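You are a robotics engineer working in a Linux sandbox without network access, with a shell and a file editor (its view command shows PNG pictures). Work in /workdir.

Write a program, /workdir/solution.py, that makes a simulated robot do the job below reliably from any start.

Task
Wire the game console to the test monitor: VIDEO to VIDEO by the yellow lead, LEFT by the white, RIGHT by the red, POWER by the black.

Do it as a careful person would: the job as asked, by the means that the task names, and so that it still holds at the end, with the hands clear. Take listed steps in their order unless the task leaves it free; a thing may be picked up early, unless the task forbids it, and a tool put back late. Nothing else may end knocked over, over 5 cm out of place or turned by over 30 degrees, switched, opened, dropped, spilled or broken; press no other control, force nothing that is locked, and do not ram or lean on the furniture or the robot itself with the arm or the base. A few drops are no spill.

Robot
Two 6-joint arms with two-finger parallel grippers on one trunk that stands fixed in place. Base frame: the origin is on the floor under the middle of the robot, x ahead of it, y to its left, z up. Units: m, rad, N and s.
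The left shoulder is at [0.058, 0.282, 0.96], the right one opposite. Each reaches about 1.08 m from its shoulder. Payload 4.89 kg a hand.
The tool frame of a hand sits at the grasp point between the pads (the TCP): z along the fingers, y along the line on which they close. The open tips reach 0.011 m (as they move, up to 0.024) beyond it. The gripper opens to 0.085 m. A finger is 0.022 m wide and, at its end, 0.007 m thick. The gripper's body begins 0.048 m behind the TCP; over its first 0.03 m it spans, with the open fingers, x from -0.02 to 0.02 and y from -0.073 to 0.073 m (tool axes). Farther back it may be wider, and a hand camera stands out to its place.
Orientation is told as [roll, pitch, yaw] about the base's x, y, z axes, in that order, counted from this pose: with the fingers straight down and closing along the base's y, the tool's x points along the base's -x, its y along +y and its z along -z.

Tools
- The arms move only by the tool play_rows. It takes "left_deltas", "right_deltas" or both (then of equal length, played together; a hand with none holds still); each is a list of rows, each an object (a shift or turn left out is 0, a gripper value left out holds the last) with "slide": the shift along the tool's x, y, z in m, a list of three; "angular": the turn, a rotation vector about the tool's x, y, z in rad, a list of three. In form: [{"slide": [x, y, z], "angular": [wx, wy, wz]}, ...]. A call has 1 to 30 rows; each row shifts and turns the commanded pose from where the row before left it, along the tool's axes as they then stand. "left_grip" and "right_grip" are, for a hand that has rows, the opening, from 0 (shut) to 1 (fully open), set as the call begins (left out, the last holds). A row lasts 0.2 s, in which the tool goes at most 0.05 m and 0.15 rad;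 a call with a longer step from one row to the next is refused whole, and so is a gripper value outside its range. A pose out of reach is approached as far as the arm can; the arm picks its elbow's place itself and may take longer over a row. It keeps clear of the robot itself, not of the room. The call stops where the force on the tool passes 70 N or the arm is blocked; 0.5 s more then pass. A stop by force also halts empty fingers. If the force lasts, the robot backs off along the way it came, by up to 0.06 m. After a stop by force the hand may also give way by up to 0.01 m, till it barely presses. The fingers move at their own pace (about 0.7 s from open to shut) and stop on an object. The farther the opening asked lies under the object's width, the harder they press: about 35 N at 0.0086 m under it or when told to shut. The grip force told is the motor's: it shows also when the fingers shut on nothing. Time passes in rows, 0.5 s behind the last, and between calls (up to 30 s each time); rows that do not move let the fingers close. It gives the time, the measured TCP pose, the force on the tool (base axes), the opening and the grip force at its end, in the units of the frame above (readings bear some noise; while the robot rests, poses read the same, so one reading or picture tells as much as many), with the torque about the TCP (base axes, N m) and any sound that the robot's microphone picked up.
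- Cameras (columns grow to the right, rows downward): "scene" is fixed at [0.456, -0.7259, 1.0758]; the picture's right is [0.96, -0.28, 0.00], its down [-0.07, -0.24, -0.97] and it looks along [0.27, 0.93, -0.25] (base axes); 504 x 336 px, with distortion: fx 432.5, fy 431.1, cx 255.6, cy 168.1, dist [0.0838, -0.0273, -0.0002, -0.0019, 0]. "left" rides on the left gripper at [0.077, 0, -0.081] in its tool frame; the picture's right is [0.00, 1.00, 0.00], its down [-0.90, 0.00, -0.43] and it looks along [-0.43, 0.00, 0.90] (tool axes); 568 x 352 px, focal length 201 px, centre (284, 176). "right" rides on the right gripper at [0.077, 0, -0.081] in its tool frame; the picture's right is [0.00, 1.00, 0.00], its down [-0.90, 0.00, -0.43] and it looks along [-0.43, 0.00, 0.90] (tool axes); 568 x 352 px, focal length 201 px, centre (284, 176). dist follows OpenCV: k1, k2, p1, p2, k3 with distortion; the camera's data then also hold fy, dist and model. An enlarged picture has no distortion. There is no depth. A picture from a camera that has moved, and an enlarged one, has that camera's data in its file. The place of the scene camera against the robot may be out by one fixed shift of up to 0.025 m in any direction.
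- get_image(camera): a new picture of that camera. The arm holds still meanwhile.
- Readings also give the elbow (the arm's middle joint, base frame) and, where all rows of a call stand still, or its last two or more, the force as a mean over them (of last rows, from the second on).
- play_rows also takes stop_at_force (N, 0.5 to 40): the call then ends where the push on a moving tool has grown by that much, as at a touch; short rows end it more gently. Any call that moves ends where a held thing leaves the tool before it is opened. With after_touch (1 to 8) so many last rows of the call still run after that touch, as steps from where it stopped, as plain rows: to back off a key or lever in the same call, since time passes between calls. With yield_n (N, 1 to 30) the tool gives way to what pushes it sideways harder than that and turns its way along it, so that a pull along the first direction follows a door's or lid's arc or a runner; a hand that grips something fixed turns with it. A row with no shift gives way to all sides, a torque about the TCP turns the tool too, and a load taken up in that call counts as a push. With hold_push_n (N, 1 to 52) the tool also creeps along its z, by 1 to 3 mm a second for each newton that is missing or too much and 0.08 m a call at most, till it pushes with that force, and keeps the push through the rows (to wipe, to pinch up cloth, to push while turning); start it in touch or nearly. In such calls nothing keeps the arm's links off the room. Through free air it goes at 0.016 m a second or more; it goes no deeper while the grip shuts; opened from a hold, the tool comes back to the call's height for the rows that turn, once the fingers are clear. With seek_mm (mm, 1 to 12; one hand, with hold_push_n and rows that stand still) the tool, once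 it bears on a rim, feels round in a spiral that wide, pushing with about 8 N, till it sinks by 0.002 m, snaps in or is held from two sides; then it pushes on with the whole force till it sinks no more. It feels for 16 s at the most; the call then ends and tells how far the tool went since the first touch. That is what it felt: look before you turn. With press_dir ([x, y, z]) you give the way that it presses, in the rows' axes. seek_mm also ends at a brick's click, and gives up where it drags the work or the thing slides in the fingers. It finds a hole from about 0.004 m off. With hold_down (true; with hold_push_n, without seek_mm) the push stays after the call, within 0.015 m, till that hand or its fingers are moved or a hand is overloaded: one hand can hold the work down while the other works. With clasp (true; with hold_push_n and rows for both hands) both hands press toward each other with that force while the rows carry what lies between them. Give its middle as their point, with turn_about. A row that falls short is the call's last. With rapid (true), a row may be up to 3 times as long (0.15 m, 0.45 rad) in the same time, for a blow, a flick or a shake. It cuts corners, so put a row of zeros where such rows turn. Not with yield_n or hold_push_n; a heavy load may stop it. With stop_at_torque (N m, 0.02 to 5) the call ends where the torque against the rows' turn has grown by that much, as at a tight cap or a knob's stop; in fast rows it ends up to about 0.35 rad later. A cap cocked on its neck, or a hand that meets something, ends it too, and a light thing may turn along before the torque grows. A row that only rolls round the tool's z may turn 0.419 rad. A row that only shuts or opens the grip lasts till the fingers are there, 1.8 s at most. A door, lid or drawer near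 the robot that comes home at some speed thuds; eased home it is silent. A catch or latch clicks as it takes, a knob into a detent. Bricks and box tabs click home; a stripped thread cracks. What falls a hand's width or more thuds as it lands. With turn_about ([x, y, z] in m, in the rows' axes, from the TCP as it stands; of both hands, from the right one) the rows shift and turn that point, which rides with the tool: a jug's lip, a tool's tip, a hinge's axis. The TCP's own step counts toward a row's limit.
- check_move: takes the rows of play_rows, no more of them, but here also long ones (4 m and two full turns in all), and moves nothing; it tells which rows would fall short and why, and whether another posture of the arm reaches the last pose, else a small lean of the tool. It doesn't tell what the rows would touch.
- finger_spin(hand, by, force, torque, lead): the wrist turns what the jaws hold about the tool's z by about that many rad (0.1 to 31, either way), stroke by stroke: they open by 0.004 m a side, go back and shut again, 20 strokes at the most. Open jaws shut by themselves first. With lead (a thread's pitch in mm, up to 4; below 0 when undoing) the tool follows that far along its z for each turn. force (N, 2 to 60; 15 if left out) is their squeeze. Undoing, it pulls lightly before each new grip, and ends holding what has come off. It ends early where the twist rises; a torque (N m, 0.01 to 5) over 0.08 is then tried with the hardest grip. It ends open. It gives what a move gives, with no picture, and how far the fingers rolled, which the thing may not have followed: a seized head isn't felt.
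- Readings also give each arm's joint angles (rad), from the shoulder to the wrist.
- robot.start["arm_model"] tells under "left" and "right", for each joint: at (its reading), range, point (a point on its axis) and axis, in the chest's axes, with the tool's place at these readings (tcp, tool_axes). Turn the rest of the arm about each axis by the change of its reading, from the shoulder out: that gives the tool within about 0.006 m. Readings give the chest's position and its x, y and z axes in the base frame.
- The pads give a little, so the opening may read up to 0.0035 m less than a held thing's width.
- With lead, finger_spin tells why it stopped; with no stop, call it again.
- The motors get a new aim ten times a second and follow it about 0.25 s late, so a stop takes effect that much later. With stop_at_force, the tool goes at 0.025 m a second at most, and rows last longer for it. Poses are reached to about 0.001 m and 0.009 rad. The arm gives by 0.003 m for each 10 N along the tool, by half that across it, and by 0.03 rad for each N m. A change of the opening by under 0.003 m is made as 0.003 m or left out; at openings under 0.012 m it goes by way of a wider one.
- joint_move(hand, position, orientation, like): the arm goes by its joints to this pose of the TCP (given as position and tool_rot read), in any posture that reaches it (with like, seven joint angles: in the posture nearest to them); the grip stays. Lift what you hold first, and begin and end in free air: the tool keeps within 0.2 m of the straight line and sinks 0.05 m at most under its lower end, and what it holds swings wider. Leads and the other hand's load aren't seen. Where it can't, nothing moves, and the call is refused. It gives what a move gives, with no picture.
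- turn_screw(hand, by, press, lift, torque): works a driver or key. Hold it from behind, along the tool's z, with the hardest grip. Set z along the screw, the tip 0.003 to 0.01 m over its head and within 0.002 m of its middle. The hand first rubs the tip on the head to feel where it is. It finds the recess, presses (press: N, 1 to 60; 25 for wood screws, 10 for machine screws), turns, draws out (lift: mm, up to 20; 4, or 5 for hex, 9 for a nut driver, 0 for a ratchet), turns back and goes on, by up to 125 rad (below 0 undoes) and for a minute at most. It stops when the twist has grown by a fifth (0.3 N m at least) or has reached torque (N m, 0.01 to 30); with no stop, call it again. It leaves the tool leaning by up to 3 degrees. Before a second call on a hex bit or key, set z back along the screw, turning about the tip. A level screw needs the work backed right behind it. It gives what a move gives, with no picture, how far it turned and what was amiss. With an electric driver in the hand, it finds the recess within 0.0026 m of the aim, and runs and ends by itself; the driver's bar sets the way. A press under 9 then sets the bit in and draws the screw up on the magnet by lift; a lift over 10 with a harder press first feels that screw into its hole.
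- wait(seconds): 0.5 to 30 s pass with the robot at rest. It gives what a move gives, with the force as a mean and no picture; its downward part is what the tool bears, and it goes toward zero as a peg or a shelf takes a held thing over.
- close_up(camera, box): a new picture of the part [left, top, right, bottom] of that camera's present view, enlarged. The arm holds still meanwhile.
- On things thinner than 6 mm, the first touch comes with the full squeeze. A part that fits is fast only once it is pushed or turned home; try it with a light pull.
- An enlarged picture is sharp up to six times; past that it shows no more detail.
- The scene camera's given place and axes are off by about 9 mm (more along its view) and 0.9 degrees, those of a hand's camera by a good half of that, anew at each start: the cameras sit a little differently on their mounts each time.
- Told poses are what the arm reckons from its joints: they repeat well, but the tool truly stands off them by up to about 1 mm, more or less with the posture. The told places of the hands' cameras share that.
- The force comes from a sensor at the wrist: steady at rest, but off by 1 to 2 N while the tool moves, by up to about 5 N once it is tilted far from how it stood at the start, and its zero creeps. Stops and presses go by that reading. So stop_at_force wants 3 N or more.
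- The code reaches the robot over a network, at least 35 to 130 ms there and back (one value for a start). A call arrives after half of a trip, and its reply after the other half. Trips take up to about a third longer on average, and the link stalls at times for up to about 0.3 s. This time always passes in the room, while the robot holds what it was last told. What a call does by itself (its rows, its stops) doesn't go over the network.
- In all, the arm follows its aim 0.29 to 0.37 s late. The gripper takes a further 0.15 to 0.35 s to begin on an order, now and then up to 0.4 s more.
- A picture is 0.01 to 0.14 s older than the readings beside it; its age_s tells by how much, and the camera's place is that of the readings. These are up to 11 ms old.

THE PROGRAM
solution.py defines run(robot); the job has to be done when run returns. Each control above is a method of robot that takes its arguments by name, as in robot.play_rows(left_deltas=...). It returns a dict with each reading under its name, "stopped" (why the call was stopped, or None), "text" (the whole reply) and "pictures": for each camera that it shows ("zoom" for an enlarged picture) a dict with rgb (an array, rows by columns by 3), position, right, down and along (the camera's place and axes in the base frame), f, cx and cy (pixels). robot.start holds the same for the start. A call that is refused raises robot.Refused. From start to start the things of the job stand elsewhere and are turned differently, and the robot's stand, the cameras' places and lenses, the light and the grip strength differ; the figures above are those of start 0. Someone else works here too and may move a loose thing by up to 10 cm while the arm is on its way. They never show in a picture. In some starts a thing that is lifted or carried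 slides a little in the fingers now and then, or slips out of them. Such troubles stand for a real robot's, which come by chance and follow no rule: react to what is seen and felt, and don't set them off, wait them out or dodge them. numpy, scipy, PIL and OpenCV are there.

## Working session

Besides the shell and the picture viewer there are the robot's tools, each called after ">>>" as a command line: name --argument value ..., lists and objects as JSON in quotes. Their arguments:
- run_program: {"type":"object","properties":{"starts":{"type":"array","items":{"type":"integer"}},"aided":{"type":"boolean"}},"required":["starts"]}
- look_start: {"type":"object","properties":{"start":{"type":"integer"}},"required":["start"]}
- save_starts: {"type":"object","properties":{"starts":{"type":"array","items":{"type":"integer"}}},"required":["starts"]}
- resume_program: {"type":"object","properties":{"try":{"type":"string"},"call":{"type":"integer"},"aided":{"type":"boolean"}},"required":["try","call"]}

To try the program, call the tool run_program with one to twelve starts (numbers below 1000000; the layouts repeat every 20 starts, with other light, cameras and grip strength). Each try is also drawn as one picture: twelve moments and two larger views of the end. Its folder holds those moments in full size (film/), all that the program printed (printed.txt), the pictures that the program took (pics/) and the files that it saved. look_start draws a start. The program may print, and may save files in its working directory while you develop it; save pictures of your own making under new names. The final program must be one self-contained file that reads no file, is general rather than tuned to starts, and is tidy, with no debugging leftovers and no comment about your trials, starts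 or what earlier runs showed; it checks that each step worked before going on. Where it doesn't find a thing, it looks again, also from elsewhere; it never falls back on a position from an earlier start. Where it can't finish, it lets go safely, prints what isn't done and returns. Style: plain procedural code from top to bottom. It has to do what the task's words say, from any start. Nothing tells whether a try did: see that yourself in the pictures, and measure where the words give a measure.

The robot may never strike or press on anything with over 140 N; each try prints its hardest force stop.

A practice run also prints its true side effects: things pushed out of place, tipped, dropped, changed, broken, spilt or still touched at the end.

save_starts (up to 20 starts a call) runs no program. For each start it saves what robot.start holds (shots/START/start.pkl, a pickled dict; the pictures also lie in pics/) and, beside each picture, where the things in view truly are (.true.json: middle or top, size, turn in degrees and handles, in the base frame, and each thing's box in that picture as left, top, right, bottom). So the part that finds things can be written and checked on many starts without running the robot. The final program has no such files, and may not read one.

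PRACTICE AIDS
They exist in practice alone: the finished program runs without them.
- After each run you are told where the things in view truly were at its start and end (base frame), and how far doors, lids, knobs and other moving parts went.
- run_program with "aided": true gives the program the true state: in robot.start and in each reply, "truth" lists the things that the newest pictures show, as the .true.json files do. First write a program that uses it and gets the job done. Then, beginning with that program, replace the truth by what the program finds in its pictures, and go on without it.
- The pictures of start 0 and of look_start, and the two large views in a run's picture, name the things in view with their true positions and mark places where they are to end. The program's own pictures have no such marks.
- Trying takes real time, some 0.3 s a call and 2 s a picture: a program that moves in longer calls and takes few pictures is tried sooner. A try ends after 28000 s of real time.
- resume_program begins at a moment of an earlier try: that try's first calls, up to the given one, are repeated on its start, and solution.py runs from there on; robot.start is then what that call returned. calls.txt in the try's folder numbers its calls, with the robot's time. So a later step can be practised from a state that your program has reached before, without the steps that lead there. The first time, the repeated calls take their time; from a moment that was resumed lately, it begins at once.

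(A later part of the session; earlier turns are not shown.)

```bash
cd /workdir; mkdir -p tmp; cat > tmp/sheet.py <<'E'
import cv2, numpy as np, json, pickle
for cam in ['scene','left','right']:
    for part in range(2):
        ims=[]
        for s in range(part*10,part*10+10):
            im=cv2.imread(f'shots/{s}/pics/000_{cam}.png')
            im=cv2.resize(im,(568,352)) if im.shape[:2]!=(352,568) else im
            cv2.putText(im,str(s),(5,25),0,0.9,(0,0,255),2)
            ims.append(im)
        ims+= [np.zeros_like(ims[0])]*2
        cv2.imwrite(f'tmp/sheet_{cam}_{part}.png',np.vstack([np.hstack(ims[i*3:i*3+3]) for i in range(4)]))
for s in range(20):
    st=pickle.load(open(f'shots/{s}/start.pkl','rb'))
    th={}
    print('----',s,st['left_position'],st['right_position'],st['chest position'],st['left_tool_rot'], {c:(p['rgb'].shape,p['f']) for c,p in st['pictures'].items()}, st['pictures']['scene']['position'])
    seen=set()
    for cam in ['scene','left','right']:
        for t in json.load(open(f'shots/{s}/pics/000_{cam}.true.json'))['things']:
            k=(t['name'],tuple(t['centre']))
            if k in seen: continue
            seen.add(k)
            if 'lead' in t['name']: continue
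            print('   ',t['name'],t['centre'],t.get('size'),t.get('yaw'))
E
python3 tmp/sheet.py
```

```text
---- 0 [0.6662, 0.2784, 1.0509] [0.4999, -0.2542, 1.0526] [0.0003, 0.0001, 0.9602] [0.0, 0.0, -0.001] {'scene': ((336, 504, 3), 432.5), 'right': ((352, 568, 3), 200.7), 'left': ((352, 568, 3), 200.7)} [ 0.456  -0.7259  1.0758]
    white plug [0.779, 0.233, 0.746] [0.012, 0.012, 0.051] -129.0
    white plug [0.733, 0.185, 0.746] [0.012, 0.012, 0.051] -129.0
    black plug [0.772, 0.098, 0.746] [0.012, 0.012, 0.046] -123.0
    black plug [0.731, 0.046, 0.746] [0.012, 0.012, 0.046] -123.0
    red plug [0.758, -0.016, 0.746] [0.012, 0.012, 0.051] -129.0
    red plug [0.712, -0.064, 0.746] [0.012, 0.012, 0.051] -129.0
    yellow plug [0.795, -0.19, 0.746] [0.012, 0.012, 0.051] -85.0
    yellow plug [0.794, -0.256, 0.746] [0.012, 0.012, 0.051] -85.0
    yellow arcade button [0.635, 0.494, 0.755] [0.033, 0.033, 0.03] -90.0
    blue arcade button [0.697, 0.494, 0.755] [0.033, 0.033, 0.03] -90.0
    black arcade button [0.76, 0.496, 0.755] [0.027, 0.027, 0.03] -90.0
    game console [0.903, 0.109, 0.772] [0.21, 0.13, 0.064] -91.0
---- 1 [0.6527, 0.4334, 1.0932] [0.6011, -0.2006, 1.0359] [0.0002, 0.0001, 0.96] [0.0, 0.0, -0.002] {'scene': ((336, 504, 3), 443.3), 'right': ((352, 568, 3), 200.7), 'left': ((352, 568, 3), 200.7)} [ 0.3092 -0.5264  1.3112]
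    white plug [0.754, 0.273, 0.746] [0.012, 0.012, 0.051] -115.0
    white plug [0.721, 0.216, 0.746] [0.012, 0.012, 0.051] -115.0
    black plug [0.749, 0.152, 0.746] [0.012, 0.012, 0.046] -89.0
    black plug [0.743, 0.086, 0.746] [0.012, 0.012, 0.046] -89.0
    red plug [0.704, -0.018, 0.746] [0.012, 0.012, 0.051] -95.0
    red plug [0.693, -0.083, 0.746] [0.012, 0.012, 0.051] -95.0
    yellow plug [0.71, -0.132, 0.746] [0.012, 0.012, 0.051] -93.0
    yellow plug [0.701, -0.198, 0.746] [0.012, 0.012, 0.051] -93.0
    test monitor [0.865, -0.085, 0.847] [0.23, 0.13, 0.215] -90.0
    blue arcade button [0.647, 0.544, 0.755] [0.033, 0.033, 0.03] -90.0
    black arcade button [0.71, 0.546, 0.755] [0.027, 0.027, 0.03] -90.0
    yellow arcade button [0.585, 0.544, 0.755] [0.033, 0.033, 0.03] -90.0
---- 2 [0.5173, 0.4006, 1.1057] [0.552, -0.0946, 1.0996] [0.0001, 0.0001, 0.96] [0.0, 0.0, 0.0] {'scene': ((336, 504, 3), 443.3), 'right': ((352, 568, 3), 200.7), 'left': ((352, 568, 3), 200.7)} [ 0.2076 -0.6065  1.0562]
    white plug [0.624, 0.353, 0.746] [0.012, 0.012, 0.051] -62.0
    white plug [0.65, 0.292, 0.746] [0.012, 0.012, 0.051] -62.0
    black plug [0.59, 0.223, 0.746] [0.012, 0.012, 0.046] -68.0
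    black plug [0.608, 0.158, 0.746] [0.012, 0.012, 0.046] -67.0
    red plug [0.623, 0.072, 0.746] [0.012, 0.012, 0.051] -116.0
    red plug [0.586, 0.018, 0.746] [0.012, 0.012, 0.051] -116.0
    yellow plug [0.654, -0.116, 0.746] [0.012, 0.012, 0.051] -101.0
    yellow plug [0.635, -0.179, 0.746] [0.012, 0.012, 0.051] -101.0
    test monitor [0.765, -0.035, 0.847] [0.23, 0.13, 0.215] -90.0
    blue arcade button [0.547, 0.594, 0.755] [0.033, 0.033, 0.03] -90.0
    yellow arcade button [0.485, 0.594, 0.755] [0.033, 0.033, 0.03] -90.0
    black arcade button [0.61, 0.596, 0.755] [0.027, 0.027, 0.03] -90.0
---- 3 [0.5448, 0.2369, 1.0961] [0.5227, -0.2007, 1.0619] [-0.0001, -0.0002, 0.9601] [0.0, 0.0, 0.0] {'scene': ((336, 504, 3), 443.3), 'right': ((352, 568, 3), 200.7), 'left': ((352, 568, 3), 200.7)} [0.1747 0.604  1.0732]
    white plug [0.739, 0.294, 0.746] [0.012, 0.012, 0.051] -77.0
    white plug [0.748, 0.228, 0.746] [0.012, 0.012, 0.051] -77.0
    black plug [0.768, 0.132, 0.746] [0.012, 0.012, 0.046] -105.0
    black plug [0.745, 0.069, 0.746] [0.012, 0.012, 0.046] -105.0
    red plug [0.781, -0.033, 0.746] [0.012, 0.012, 0.051] -100.0
    red plug [0.763, -0.097, 0.746] [0.012, 0.012, 0.051] -100.0
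    yellow plug [0.778, -0.186, 0.746] [0.012, 0.012, 0.051] -84.0
    yellow plug [0.779, -0.253, 0.746] [0.012, 0.012, 0.051] -84.0
---- 4 [0.6017, 0.1626, 1.1034] [0.5441, -0.3073, 1.0806] [-0.0001, 0.0001, 0.9598] [0.0, 0.0, 0.0] {'scene': ((336, 504, 3), 443.3), 'right': ((352, 568, 3), 200.7), 'left': ((352, 568, 3), 200.7)} [0.1071 0.5568 1.0794]
    white plug [0.631, 0.149, 0.746] [0.012, 0.012, 0.051] -74.0
    white plug [0.645, 0.085, 0.746] [0.012, 0.012, 0.051] -77.0
    black plug [0.607, 0.037, 0.746] [0.012, 0.012, 0.046] -85.0
    black plug [0.606, -0.03, 0.746] [0.012, 0.012, 0.046] -84.0
    red plug [0.571, -0.08, 0.746] [0.012, 0.012, 0.051] -58.0
    red plug [0.601, -0.139, 0.746] [0.012, 0.012, 0.051] -58.0
    yellow plug [0.538, -0.211, 0.746] [0.012, 0.012, 0.051] -62.0
    yellow plug [0.564, -0.272, 0.746] [0.012, 0.012, 0.051] -62.0
    test monitor [0.765, -0.185, 0.847] [0.23, 0.13, 0.215] -90.0
    game console [0.76, 0.063, 0.772] [0.21, 0.13, 0.064] -89.0
    contact rubber [0.639, -0.504, 0.756] [0.044, 0.044, 0.004] -90.0
    ribbed rest [0.67, -0.542, 0.747] [0.156, 0.124, 0.014] -90.0
---- 5 [0.5512, 0.3146, 1.0747] [0.5315, -0.1771, 1.0585] [-0.0, -0.0001, 0.9601] [0.0, 0.0, 0.0] {'scene': ((336, 504, 3), 435.9), 'right': ((352, 568, 3), 200.7), 'left': ((352, 568, 3), 200.7)} [ 0.0702 -0.4808  1.2331]
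    white plug [0.681, 0.279, 0.746] [0.012, 0.012, 0.051] -101.0
    white plug [0.663, 0.215, 0.746] [0.012, 0.012, 0.051] -101.0
    black plug [0.656, 0.133, 0.746] [0.012, 0.012, 0.046] -102.0
    black plug [0.637, 0.069, 0.746] [0.012, 0.012, 0.046] -102.0
    red plug [0.654, -0.031, 0.746] [0.012, 0.012, 0.051] -80.0
    red plug [0.651, -0.094, 0.746] [0.012, 0.012, 0.051] -80.0
    yellow plug [0.675, -0.158, 0.746] [0.012, 0.012, 0.051] -106.0
    yellow plug [0.67, -0.221, 0.746] [0.012, 0.012, 0.051] -102.0
    test monitor [0.815, -0.135, 0.847] [0.23, 0.13, 0.215] -90.0
    yellow arcade button [0.535, 0.494, 0.755] [0.033, 0.033, 0.03] -90.0
    blue arcade button [0.597, 0.494, 0.755] [0.033, 0.033, 0.03] -90.0
    black arcade button [0.66, 0.496, 0.755] [0.027, 0.027, 0.03] -90.0
---- 6 [0.6595, 0.4209, 1.0717] [0.553, -0.0863, 1.0946] [-0.0001, 0.0, 0.9601] [0.0, 0.0, 0.0] {'scene': ((336, 504, 3), 443.3), 'right': ((352, 568, 3), 200.7), 'left': ((352, 568, 3), 200.7)} [ 0.0964 -0.5165  1.1132]
    white plug [0.637, 0.302, 0.746] [0.012, 0.012, 0.051] -117.0
    white plug [0.602, 0.246, 0.746] [0.012, 0.012, 0.051] -117.0
    black plug [0.599, 0.15, 0.746] [0.012, 0.012, 0.046] -81.0
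    black plug [0.603, 0.084, 0.746] [0.012, 0.012, 0.046] -81.0
    red plug [0.625, 0.041, 0.746] [0.012, 0.012, 0.051] -73.0
    red plug [0.644, -0.024, 0.746] [0.012, 0.012, 0.051] -71.0
    yellow plug [0.65, -0.081, 0.746] [0.012, 0.012, 0.051] -114.0
    yellow plug [0.603, -0.133, 0.746] [0.012, 0.012, 0.051] -116.0
    test monitor [0.765, -0.035, 0.847] [0.23, 0.13, 0.215] -90.0
    black arcade button [0.61, 0.596, 0.755] [0.027, 0.027, 0.03] -90.0
    ball top [0.728, 0.608, 0.756] [0.035, 0.033, 0.032] -90.0
    game console [0.757, 0.21, 0.772] [0.21, 0.13, 0.064] -92.0
---- 7 [0.6862, 0.4242, 1.0197] [0.6313, -0.2063, 1.1017] [0.0, -0.0001, 0.96] [0.0, 0.0, -0.002] {'scene': ((336, 504, 3), 426.9), 'right': ((352, 568, 3), 200.7), 'left': ((352, 568, 3), 200.7)} [ 0.1225 -0.5393  1.1038]
    white plug [0.672, 0.302, 0.746] [0.012, 0.012, 0.051] -102.0
    white plug [0.652, 0.238, 0.746] [0.012, 0.012, 0.051] -102.0
    black plug [0.648, 0.148, 0.746] [0.012, 0.012, 0.046] -58.0
    black plug [0.678, 0.089, 0.746] [0.012, 0.012, 0.046] -57.0
    red plug [0.645, -0.021, 0.746] [0.012, 0.012, 0.051] -126.0
    red plug [0.594, -0.049, 0.746] [0.012, 0.012, 0.051] -120.0
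    yellow plug [0.613, -0.096, 0.746] [0.012, 0.012, 0.051] -79.0
    yellow plug [0.619, -0.162, 0.746] [0.012, 0.012, 0.051] -79.0
    black arcade button [0.66, 0.546, 0.755] [0.027, 0.027, 0.03] -90.0
    blue arcade button [0.597, 0.544, 0.755] [0.033, 0.033, 0.03] -90.0
    steel thumb nut [0.719, 0.566, 0.746] [0.022, 0.022, 0.013] -90.0
    ball top [0.778, 0.558, 0.756] [0.035, 0.033, 0.032] -90.0
---- 8 [0.5917, 0.2891, 1.095] [0.5545, -0.2495, 1.0839] [0.0, -0.0, 0.96] [0.0, 0.0, 0.0] {'scene': ((336, 504, 3), 443.3), 'right': ((352, 568, 3), 200.7), 'left': ((352, 568, 3), 200.7)} [ 0.3045 -0.6877  1.0683]
    white plug [0.653, 0.204, 0.746] [0.012, 0.012, 0.051] -107.0
    white plug [0.629, 0.142, 0.746] [0.012, 0.012, 0.051] -107.0
    black plug [0.693, 0.069, 0.746] [0.012, 0.012, 0.046] -119.0
    black plug [0.656, 0.013, 0.746] [0.012, 0.012, 0.046] -119.0
    red plug [0.569, 0.055, 0.746] [0.012, 0.012, 0.051] -99.0
    red plug [0.553, -0.01, 0.746] [0.012, 0.012, 0.051] -99.0
    yellow plug [0.637, -0.085, 0.746] [0.012, 0.012, 0.051] -92.0
    yellow plug [0.629, -0.151, 0.746] [0.012, 0.012, 0.051] -92.0
    test monitor [0.815, -0.135, 0.847] [0.23, 0.13, 0.215] -90.0
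    blue arcade button [0.597, 0.494, 0.755] [0.033, 0.033, 0.03] -90.0
    yellow arcade button [0.535, 0.494, 0.755] [0.033, 0.033, 0.03] -90.0
    black arcade button [0.66, 0.496, 0.755] [0.027, 0.027, 0.03] -90.0
---- 9 [0.6945, 0.3983, 1.0136] [0.6186, -0.1363, 1.0823] [-0.0, -0.0001, 0.9601] [0.0, 0.0, 0.0] {'scene': ((336, 504, 3), 443.3), 'right': ((352, 568, 3), 200.7), 'left': ((352, 568, 3), 200.7)} [ 0.1959 -0.6     1.0735]
    white plug [0.645, 0.231, 0.746] [0.012, 0.012, 0.051] -127.0
    white plug [0.601, 0.182, 0.746] [0.012, 0.012, 0.051] -127.0
    black plug [0.692, 0.103, 0.746] [0.012, 0.012, 0.046] -109.0
    black plug [0.665, 0.042, 0.746] [0.012, 0.012, 0.046] -109.0
    red plug [0.629, -0.011, 0.746] [0.012, 0.012, 0.051] -91.0
    red plug [0.621, -0.077, 0.746] [0.012, 0.012, 0.051] -91.0
    yellow plug [0.706, -0.14, 0.746] [0.012, 0.012, 0.051] -96.0
    yellow plug [0.693, -0.205, 0.746] [0.012, 0.012, 0.051] -96.0
    black arcade button [0.66, 0.546, 0.755] [0.027, 0.027, 0.03] -90.0
    test monitor [0.815, -0.085, 0.847] [0.23, 0.13, 0.215] -90.0
    blue arcade button [0.597, 0.544, 0.755] [0.033, 0.033, 0.03] -90.0
    ball top [0.778, 0.558, 0.756] [0.035, 0.033, 0.032] -90.0
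---- 10 [0.586, 0.3523, 1.0818] [0.59, -0.2169, 1.0773] [0.0, 0.0001, 0.96] [0.0, 0.0, 0.002] {'scene': ((336, 504, 3), 441.2), 'right': ((352, 568, 3), 200.7), 'left': ((352, 568, 3), 200.7)} [ 0.0365 -0.5262  1.1603]
    white plug [0.647, 0.261, 0.746] [0.012, 0.012, 0.051] -84.0
    white plug [0.648, 0.195, 0.746] [0.012, 0.012, 0.051] -84.0
    black plug [0.658, 0.116, 0.746] [0.012, 0.012, 0.046] -91.0
    black plug [0.65, 0.05, 0.746] [0.012, 0.012, 0.046] -91.0
    red plug [0.648, -0.003, 0.746] [0.012, 0.012, 0.051] -100.0
    red plug [0.631, -0.067, 0.746] [0.012, 0.012, 0.051] -100.0
    yellow plug [0.687, -0.18, 0.746] [0.012, 0.012, 0.051] -68.0
    yellow plug [0.706, -0.244, 0.746] [0.012, 0.012, 0.051] -68.0
    test monitor [0.803, -0.094, 0.847] [0.23, 0.13, 0.215] -91.0
    blue arcade button [0.597, 0.544, 0.755] [0.033, 0.033, 0.03] -90.0
    yellow arcade button [0.535, 0.544, 0.755] [0.033, 0.033, 0.03] -90.0
    contact rubber [0.689, -0.404, 0.756] [0.044, 0.044, 0.004] -90.0
---- 11 [0.5866, 0.3026, 1.0652] [0.589, -0.183, 1.0353] [0.0, 0.0002, 0.96] [0.0, 0.0, 0.0] {'scene': ((336, 504, 3), 443.3), 'right': ((352, 568, 3), 200.7), 'left': ((352, 568, 3), 200.7)} [ 0.3015 -0.5962  1.0807]
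    white plug [0.783, 0.328, 0.746] [0.012, 0.012, 0.051] -114.0
    white plug [0.751, 0.271, 0.746] [0.012, 0.012, 0.051] -114.0
    black plug [0.8, 0.135, 0.746] [0.012, 0.012, 0.046] -108.0
    black plug [0.773, 0.074, 0.746] [0.012, 0.012, 0.046] -108.0
    red plug [0.789, 0.031, 0.746] [0.012, 0.012, 0.051] -87.0
    red plug [0.754, -0.043, 0.746] [0.012, 0.012, 0.051] -87.0
    yellow plug [0.786, -0.109, 0.746] [0.012, 0.012, 0.051] -112.0
    yellow plug [0.758, -0.169, 0.746] [0.012, 0.012, 0.051] -113.0
    test monitor [0.915, -0.085, 0.847] [0.23, 0.13, 0.215] -90.0
    yellow arcade button [0.635, 0.544, 0.755] [0.033, 0.033, 0.03] -90.0
    blue arcade button [0.697, 0.544, 0.755] [0.033, 0.033, 0.03] -90.0
    contact rubber [0.789, -0.404, 0.756] [0.044, 0.044, 0.004] -90.0
---- 12 [0.644, 0.2002, 1.0718] [0.4962, -0.2594, 1.1021] [0.0, 0.0001, 0.9601] [0.0, 0.002, 0.0] {'scene': ((336, 504, 3), 406.6), 'right': ((352, 568, 3), 200.7), 'left': ((352, 568, 3), 200.7)} [ 0.0742 -0.5373  1.2219]
    white plug [0.702, 0.187, 0.746] [0.012, 0.012, 0.051] -110.0
    white plug [0.674, 0.127, 0.746] [0.012, 0.012, 0.051] -110.0
    black plug [0.634, 0.052, 0.746] [0.012, 0.012, 0.046] -80.0
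    black plug [0.64, -0.014, 0.746] [0.012, 0.012, 0.046] -80.0
    red plug [0.665, -0.115, 0.746] [0.012, 0.012, 0.051] -105.0
    red plug [0.642, -0.177, 0.746] [0.012, 0.012, 0.051] -105.0
    yellow plug [0.584, -0.235, 0.746] [0.012, 0.012, 0.051] -95.0
    yellow plug [0.573, -0.3, 0.746] [0.012, 0.012, 0.051] -94.0
    game console [0.815, 0.065, 0.772] [0.21, 0.13, 0.064] -90.0
    black arcade button [0.66, 0.446, 0.755] [0.027, 0.027, 0.03] -90.0
    blue arcade button [0.597, 0.444, 0.755] [0.033, 0.033, 0.03] -90.0
    test monitor [0.815, -0.185, 0.847] [0.23, 0.13, 0.215] -90.0
---- 13 [0.5397, 0.1513, 1.083] [0.7128, -0.3585, 1.0302] [0.0001, -0.0001, 0.9601] [0.0, 0.0, 0.0] {'scene': ((336, 504, 3), 443.3), 'right': ((352, 568, 3), 200.7), 'left': ((352, 568, 3), 200.7)} [ 0.1983 -0.7644  1.0644]
    white plug [0.623, 0.08, 0.746] [0.012, 0.012, 0.051] -101.0
    white plug [0.621, 0.018, 0.746] [0.012, 0.012, 0.051] -103.0
    black plug [0.698, 0.005, 0.746] [0.012, 0.012, 0.046] -118.0
    black plug [0.655, -0.048, 0.746] [0.012, 0.012, 0.046] -119.0
    red plug [0.693, -0.099, 0.746] [0.012, 0.012, 0.051] -118.0
    red plug [0.657, -0.155, 0.746] [0.012, 0.012, 0.051] -118.0
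    yellow plug [0.63, -0.254, 0.746] [0.012, 0.012, 0.051] -71.0
    yellow plug [0.646, -0.318, 0.746] [0.012, 0.012, 0.051] -71.0
    test monitor [0.805, -0.192, 0.847] [0.23, 0.13, 0.215] -89.0
    contact rubber [0.689, -0.504, 0.756] [0.044, 0.044, 0.004] -90.0
    pad circuit board [0.75, -0.542, 0.758] [0.132, 0.046, 0.007] -90.0
    ribbed rest [0.72, -0.542, 0.747] [0.156, 0.124, 0.014] -90.0
---- 14 [0.5289, 0.1846, 1.0754] [0.7045, -0.3836, 1.0053] [-0.0001, 0.0001, 0.9601] [0.0, 0.002, 0.0] {'scene': ((336, 504, 3), 443.3), 'right': ((352, 568, 3), 200.7), 'left': ((352, 568, 3), 200.7)} [0.0988 0.4891 1.0642]
    white plug [0.693, 0.215, 0.746] [0.012, 0.012, 0.051] -66.0
    white plug [0.732, 0.147, 0.746] [0.012, 0.012, 0.051] -64.0
    black plug [0.696, 0.09, 0.746] [0.012, 0.012, 0.046] -110.0
    black plug [0.666, 0.031, 0.746] [0.012, 0.012, 0.046] -111.0
    red plug [0.7, -0.051, 0.746] [0.012, 0.012, 0.051] -84.0
    red plug [0.701, -0.118, 0.746] [0.012, 0.012, 0.051] -84.0
    yellow plug [0.696, -0.253, 0.746] [0.012, 0.012, 0.051] -105.0
    yellow plug [0.673, -0.315, 0.746] [0.012, 0.012, 0.051] -105.0
    contact rubber [0.739, -0.504, 0.756] [0.044, 0.044, 0.004] -90.0
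    test monitor [0.848, -0.185, 0.847] [0.23, 0.13, 0.215] -90.0
    pad circuit board [0.8, -0.542, 0.758] [0.132, 0.046, 0.007] -90.0
    ribbed rest [0.77, -0.542, 0.747] [0.156, 0.124, 0.014] -90.0
---- 15 [0.6504, 0.4035, 1.0706] [0.5477, -0.1177, 1.0198] [0.0002, -0.0001, 0.9603] [-0.002, 0.002, -0.002] {'scene': ((336, 504, 3), 443.3), 'right': ((352, 568, 3), 200.7), 'left': ((352, 568, 3), 200.7)} [0.3989 0.8526 1.1289]
    white plug [0.626, 0.308, 0.746] [0.012, 0.012, 0.051] -115.0
    white plug [0.593, 0.251, 0.746] [0.012, 0.012, 0.051] -115.0
    black plug [0.601, 0.196, 0.746] [0.012, 0.012, 0.046] -124.0
    black plug [0.558, 0.144, 0.746] [0.012, 0.012, 0.046] -124.0
    red plug [0.626, 0.058, 0.746] [0.012, 0.012, 0.051] -94.0
    red plug [0.615, -0.007, 0.746] [0.012, 0.012, 0.051] -94.0
    yellow plug [0.569, -0.107, 0.746] [0.012, 0.012, 0.051] -64.0
    yellow plug [0.592, -0.168, 0.746] [0.012, 0.012, 0.051] -64.0
    test monitor [0.765, -0.035, 0.847] [0.23, 0.13, 0.215] -90.0
    contact rubber [0.639, -0.354, 0.756] [0.044, 0.044, 0.004] -90.0
    game console [0.765, 0.215, 0.772] [0.21, 0.13, 0.064] -90.0
    black arcade button [0.61, 0.596, 0.755] [0.027, 0.027, 0.03] -90.0
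---- 16 [0.5439, 0.2604, 1.0919] [0.6105, -0.2101, 1.01] [-0.0, -0.0001, 0.9599] [0.0, 0.0, 0.0] {'scene': ((336, 504, 3), 436.4), 'right': ((352, 568, 3), 200.7), 'left': ((352, 568, 3), 200.7)} [ 0.2551 -0.6068  1.1782]
    white plug [0.698, 0.243, 0.746] [0.012, 0.012, 0.051] -62.0
    white plug [0.724, 0.183, 0.746] [0.012, 0.012, 0.051] -61.0
    black plug [0.692, 0.127, 0.747] [0.012, 0.012, 0.046] -85.0
    black plug [0.694, 0.062, 0.746] [0.012, 0.012, 0.046] -85.0
    red plug [0.657, -0.008, 0.746] [0.012, 0.012, 0.051] -108.0
    red plug [0.63, -0.068, 0.746] [0.012, 0.012, 0.051] -109.0
    yellow plug [0.703, -0.146, 0.746] [0.012, 0.012, 0.051] -81.0
    yellow plug [0.708, -0.212, 0.746] [0.012, 0.012, 0.051] -80.0
    test monitor [0.865, -0.135, 0.847] [0.23, 0.13, 0.215] -90.0
    contact rubber [0.739, -0.454, 0.756] [0.044, 0.044, 0.004] -90.0
    yellow arcade button [0.585, 0.494, 0.755] [0.033, 0.033, 0.03] -90.0
    ribbed rest [0.77, -0.492, 0.747] [0.156, 0.124, 0.014] -90.0
---- 17 [0.6554, 0.467, 1.0865] [0.6166, -0.1318, 1.0716] [-0.0, 0.0001, 0.96] [0.0, 0.0, 0.0] {'scene': ((336, 504, 3), 434.6), 'right': ((352, 568, 3), 200.7), 'left': ((352, 568, 3), 200.7)} [ 0.2221 -0.5884  1.0757]
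    white plug [0.57, 0.284, 0.746] [0.012, 0.012, 0.051] -88.0
    white plug [0.566, 0.218, 0.746] [0.012, 0.012, 0.051] -88.0
    black plug [0.632, 0.154, 0.746] [0.012, 0.012, 0.046] -97.0
    black plug [0.618, 0.089, 0.746] [0.012, 0.012, 0.046] -96.0
    red plug [0.593, 0.045, 0.746] [0.012, 0.012, 0.051] -93.0
    red plug [0.576, -0.016, 0.746] [0.012, 0.012, 0.051] -93.0
    yellow plug [0.617, -0.088, 0.746] [0.012, 0.012, 0.051] -110.0
    yellow plug [0.589, -0.148, 0.746] [0.012, 0.012, 0.051] -110.0
    test monitor [0.749, -0.042, 0.847] [0.23, 0.13, 0.215] -88.0
    black arcade button [0.61, 0.596, 0.755] [0.027, 0.027, 0.03] -90.0
    ball top [0.728, 0.608, 0.756] [0.035, 0.033, 0.032] -90.0
    steel thumb nut [0.669, 0.616, 0.746] [0.022, 0.022, 0.013] -90.0
---- 18 [0.6638, 0.2781, 1.0685] [0.6553, -0.3523, 1.079] [-0.0, 0.0001, 0.9599] [0.0, 0.0, 0.002] {'scene': ((336, 504, 3), 438.9), 'right': ((352, 568, 3), 200.7), 'left': ((352, 568, 3), 200.7)} [ 0.1515 -0.6725  1.1328]
    white plug [0.69, 0.076, 0.746] [0.012, 0.012, 0.051] -91.0
    white plug [0.683, 0.01, 0.746] [0.012, 0.012, 0.051] -91.0
    black plug [0.674, 0.044, 0.746] [0.012, 0.012, 0.046] -84.0
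    black plug [0.676, -0.022, 0.746] [0.012, 0.012, 0.046] -84.0
    red plug [0.634, -0.113, 0.746] [0.012, 0.012, 0.051] -99.0
    red plug [0.618, -0.178, 0.746] [0.012, 0.012, 0.051] -99.0
    yellow plug [0.685, -0.266, 0.746] [0.012, 0.012, 0.051] -116.0
    yellow plug [0.65, -0.322, 0.746] [0.012, 0.012, 0.051] -116.0
    test monitor [0.815, -0.185, 0.847] [0.23, 0.13, 0.215] -90.0
    black arcade button [0.66, 0.446, 0.755] [0.027, 0.027, 0.03] -90.0
    contact rubber [0.689, -0.504, 0.756] [0.044, 0.044, 0.004] -90.0
    blue arcade button [0.597, 0.444, 0.755] [0.033, 0.033, 0.03] -90.0
---- 19 [0.6792, 0.3429, 1.0633] [0.6838, -0.2149, 1.0326] [0.0001, -0.0001, 0.9601] [0.0, 0.002, 0.0] {'scene': ((336, 504, 3), 443.3), 'right': ((352, 568, 3), 200.7), 'left': ((352, 568, 3), 200.7)} [ 0.1785 -0.6248  1.0392]
    white plug [0.653, 0.219, 0.746] [0.012, 0.012, 0.051] -91.0
    white plug [0.645, 0.153, 0.746] [0.012, 0.012, 0.051] -91.0
    black plug [0.674, 0.065, 0.746] [0.012, 0.012, 0.046] -77.0
    black plug [0.683, -0.001, 0.746] [0.012, 0.012, 0.046] -77.0
    red plug [0.678, -0.046, 0.746] [0.012, 0.012, 0.051] -87.0
    red plug [0.676, -0.112, 0.746] [0.012, 0.012, 0.051] -87.0
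    yellow plug [0.64, -0.188, 0.746] [0.012, 0.012, 0.051] -102.0
    yellow plug [0.62, -0.252, 0.746] [0.012, 0.012, 0.051] -102.0
    test monitor [0.815, -0.135, 0.847] [0.23, 0.13, 0.215] -90.0
    black arcade button [0.66, 0.496, 0.755] [0.027, 0.027, 0.03] -90.0
    blue arcade button [0.597, 0.494, 0.755] [0.033, 0.033, 0.03] -90.0
    steel thumb nut [0.719, 0.516, 0.746] [0.022, 0.022, 0.013] -90.0
```

View /workdir/tmp/sheet_scene_0.png

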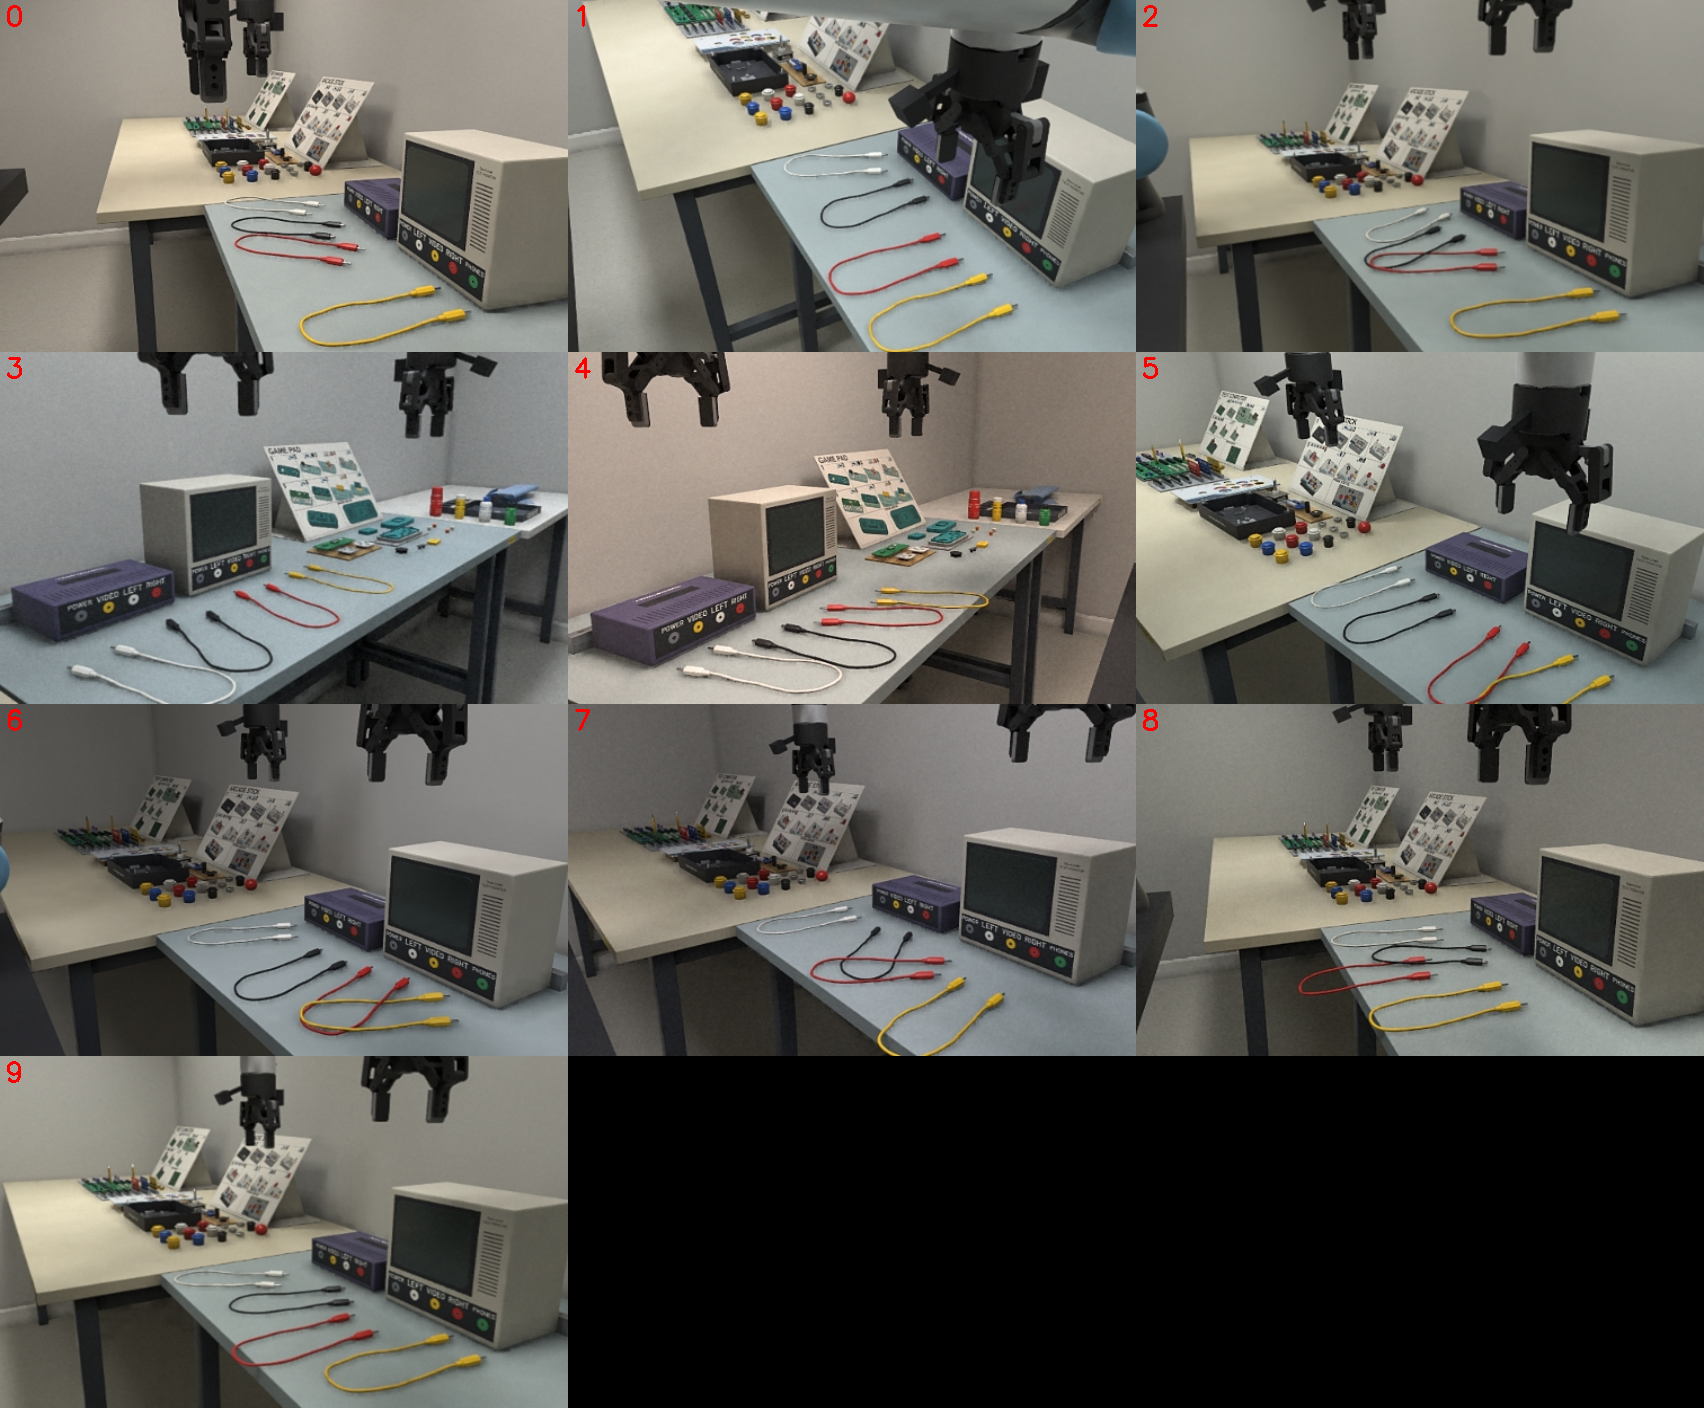

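View /workdir/tmp/sheet_left_0.png

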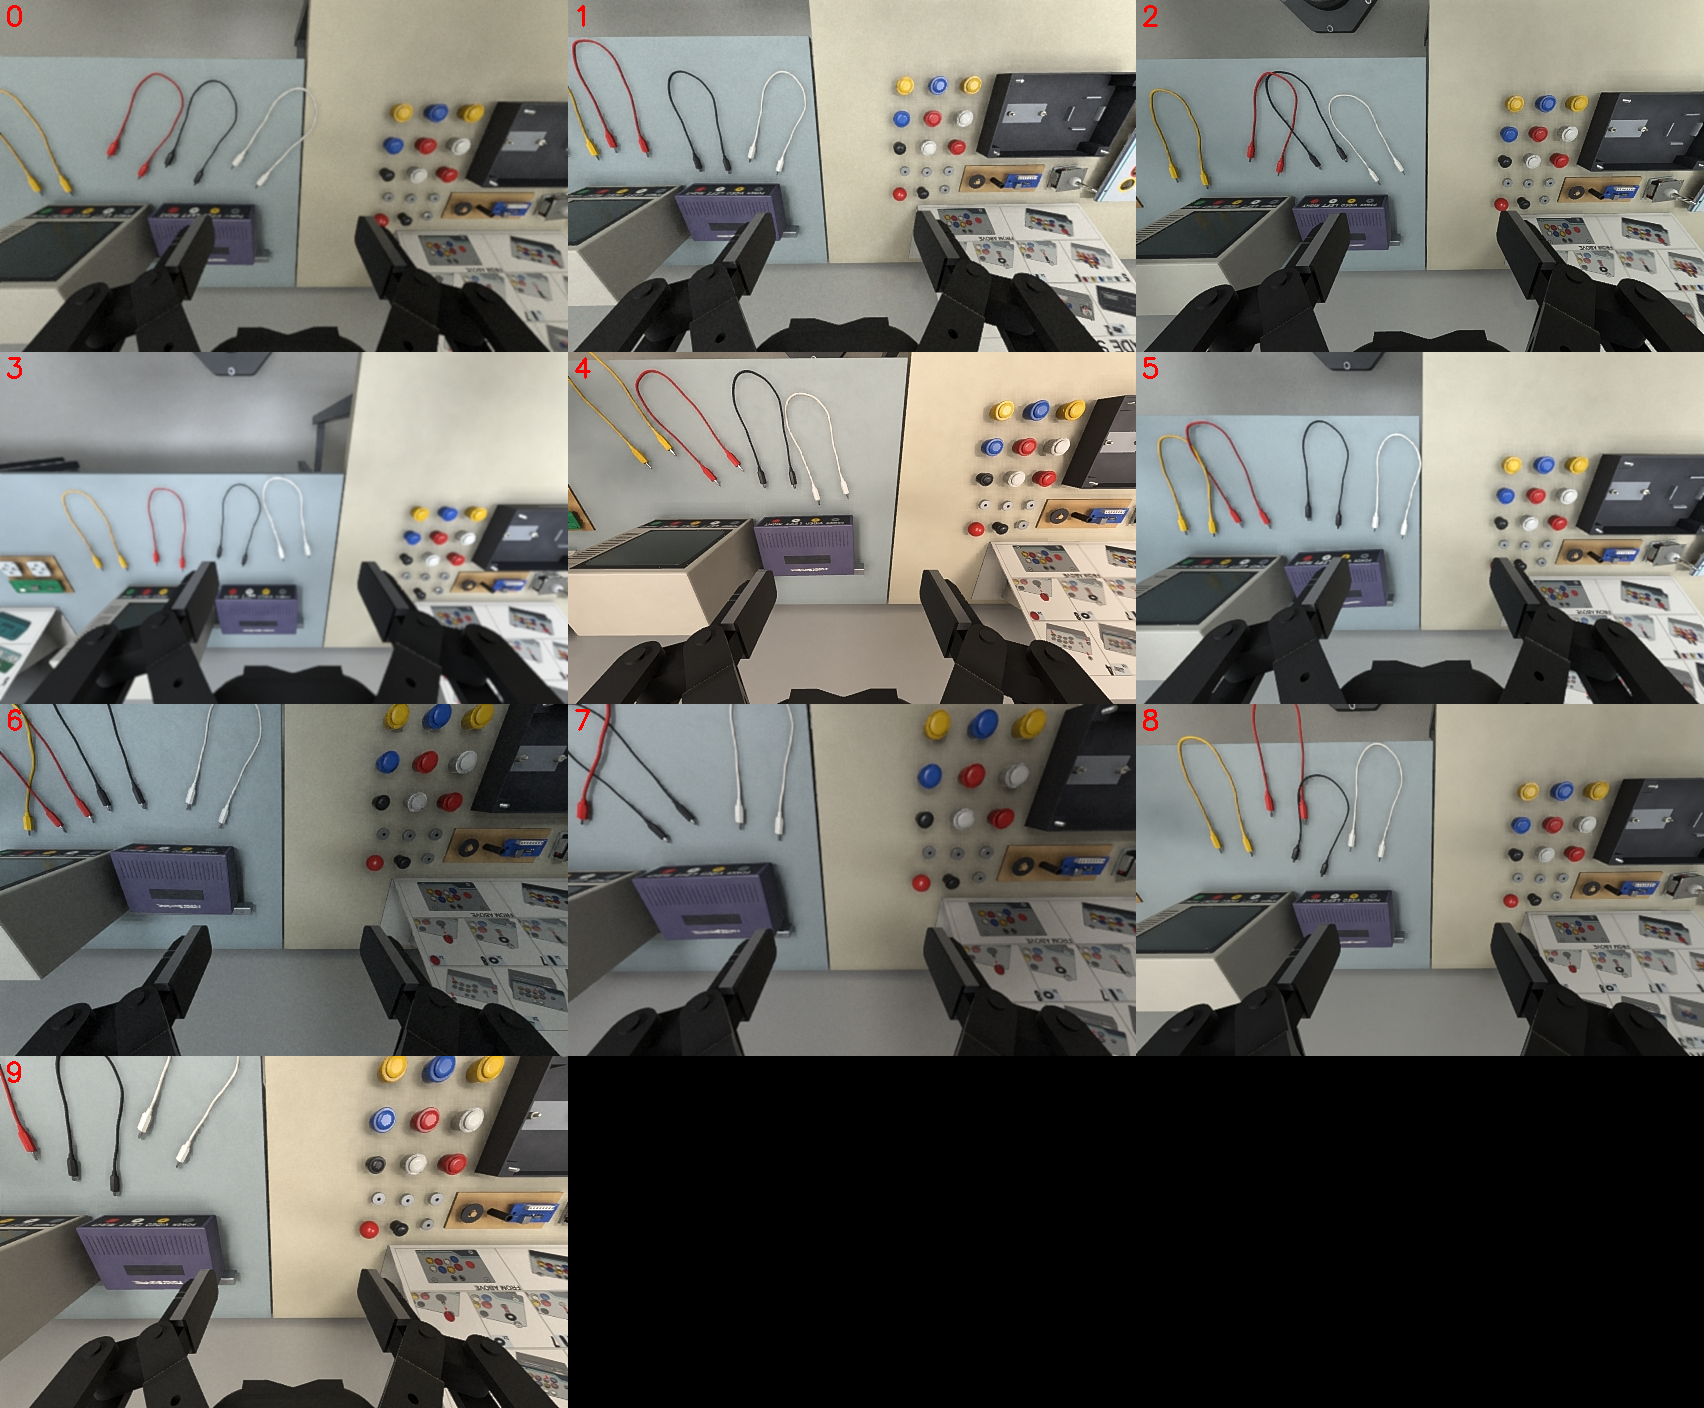

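View /workdir/tmp/sheet_right_1.png

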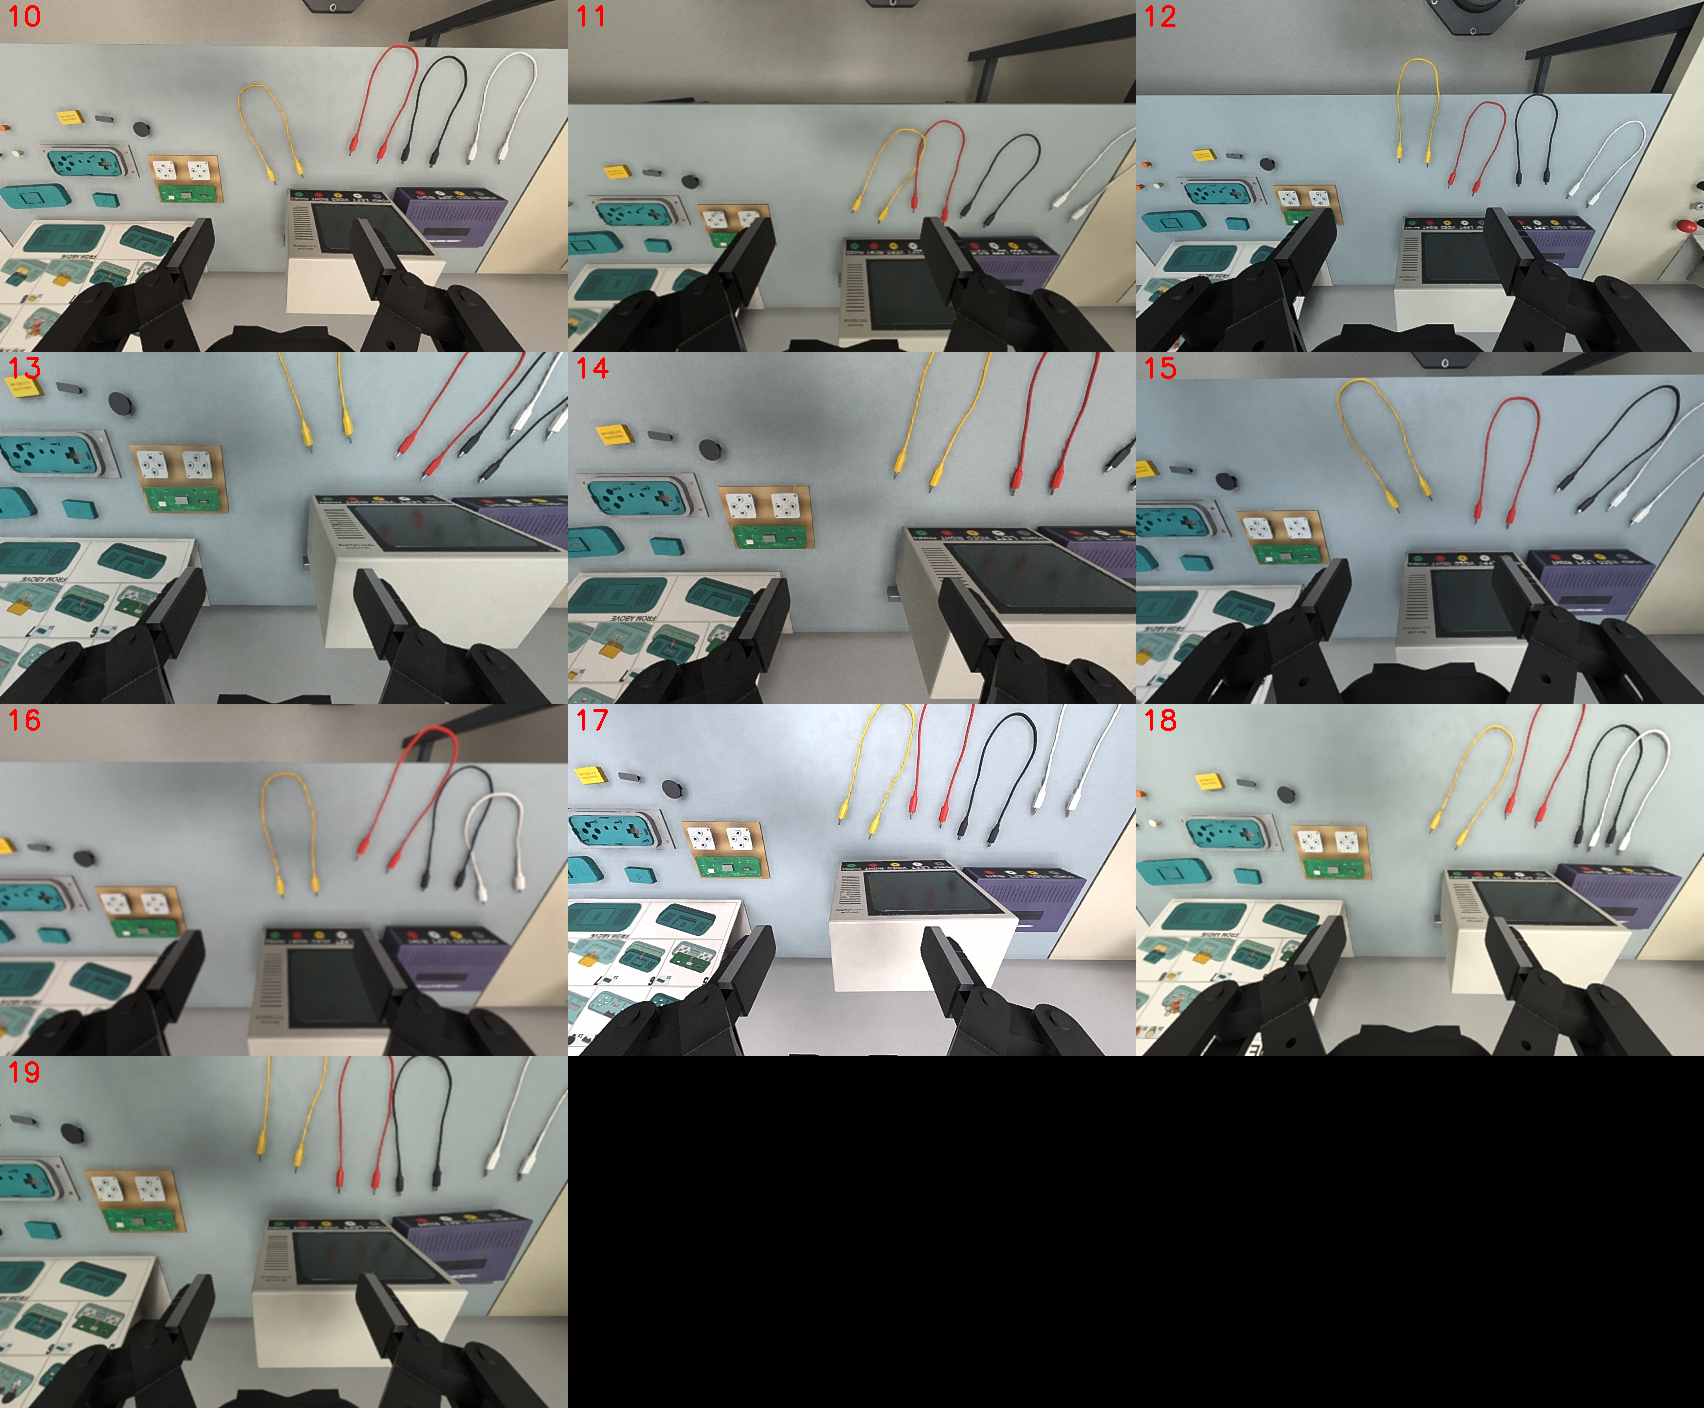

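```bash
cd /workdir; mkdir -p dev; cat > dev/base.py <<'E'
import pickle
import numpy as np
import cv2
from scipy.spatial.transform import Rotation as Rot

DOWN = np.diag([-1.0, 1.0, -1.0])
S = {}
LOG = []

def note(reply):
    for k, v in reply.items():
        if k.startswith(("left_", "right_")) or k == "time_s":
            S[k] = v
    return reply

def axes(roll=0.0, pitch=0.0, yaw=0.0):
    return Rot.from_euler("xyz", [roll, pitch, yaw]).as_matrix() @ DOWN

def pose(hand):
    return np.array(S[hand + "_position"], float), axes(*S[hand + "_tool_rot"])

def rows_to(p0, R0, p1, R1, step=0.045, turn=0.13):
    rv = Rot.from_matrix(R0.T @ R1).as_rotvec()
    n = max(1, int(np.ceil(max(np.linalg.norm(p1 - p0) / step, np.linalg.norm(rv) / turn))))
    rows, R = [], R0
    for _ in range(n):
        rows.append({"slide": (R.T @ (p1 - p0) / n).tolist(), "angular": (rv / n).tolist()})
        R = R @ Rot.from_rotvec(rv / n).as_matrix()
    return rows

def play(robot, hand, rows, grip=None, **kw):
    args = {hand + "_deltas": rows, **kw}
    if grip is not None:
        args[hand + "_grip"] = float(grip)
    return note(robot.play_rows(**args))

def move(robot, hand, p, R=None, grip=None, step=0.045, **kw):
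    p0, R0 = pose(hand)
    rows = rows_to(p0, R0, np.array(p, float), R0 if R is None else R, step)
    for i in range(0, len(rows), 30):
        r = play(robot, hand, rows[i:i + 30], grip, **kw)
        if r["stopped"]:
            print("STOP", r["stopped"])
            break
    return r

def project(cam, P):
    d = np.asarray(P, float) - cam["position"]
    z = d @ cam["along"]
    return np.stack([cam["cx"] + cam["f"] * (d @ cam["right"]) / z, cam["cy"] + cam["f"] * (d @ cam["down"]) / z], -1)

def keep(tag, r):
    LOG.append((tag, dict(S), r))
    pickle.dump(LOG, open("log.pkl", "wb"))
    return r

def zoom_at(robot, hand, cam, P, k, tag):
    u, v = project(cam, P)
    w, h = 568 / k, 352 / k
    u = np.clip(u, w / 2, 568 - w / 2); v = np.clip(v, h / 2, 352 - h / 2)
    return keep(tag, robot.close_up(camera=hand, box=[float(u - w / 2), float(v - h / 2), float(u + w / 2), float(v + h / 2)]))
E
cat > dev/e1.py <<'E'
def run(robot):
    import time
    note(robot.start)
    t=time.time()
    r = move(robot, "right", [0.72, -0.135, 0.85], axes(0, -0.44, 0))
    print(r["text"], r.keys(), list(r.get("pictures", {})), time.time()-t)
    r = keep("mon", robot.get_image(camera="right")); cam = r["pictures"]["right"]
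    print(r["text"], time.time()-t)
    r = zoom_at(robot, "right", cam, [0.85, -0.135, 0.765], 3, "monz")
    print(r["text"], {k: (v if k != "rgb" else v.shape) for k, v in r["pictures"]["zoom"].items()}, time.time()-t)
    zoom_at(robot, "right", cam, [0.85, -0.135, 0.765], 6, "monz6")
    zoom_at(robot, "right", cam, [0.795, -0.19, 0.746], 6, "plug")
    keep("scene", robot.get_image(camera="scene"))
    keep("scenez", robot.close_up(camera="scene", box=[200, 20, 440, 250]))
    move(robot, "left", [0.72, 0.11, 0.85], axes(0, -0.44, 0))
    r = keep("con", robot.get_image(camera="left")); cam = r["pictures"]["left"]
    zoom_at(robot, "left", cam, [0.84, 0.11, 0.77], 3, "conz")
    zoom_at(robot, "left", cam, [0.84, 0.15, 0.77], 6, "conz6")
    zoom_at(robot, "left", cam, [0.772, 0.098, 0.746], 6, "plugb")
    print(r.get("truth"))
    r = move(robot, "left", [0.70, 0.2, 0.9], axes(0, -0.9, -1.57))
    print(r["text"])
    keep("side", robot.get_image(camera="left"))
    keep("scene", robot.get_image(camera="scene"))
    print(time.time()-t)
E
cat dev/base.py dev/e1.py > solution.py
```

```text
(no output)
```

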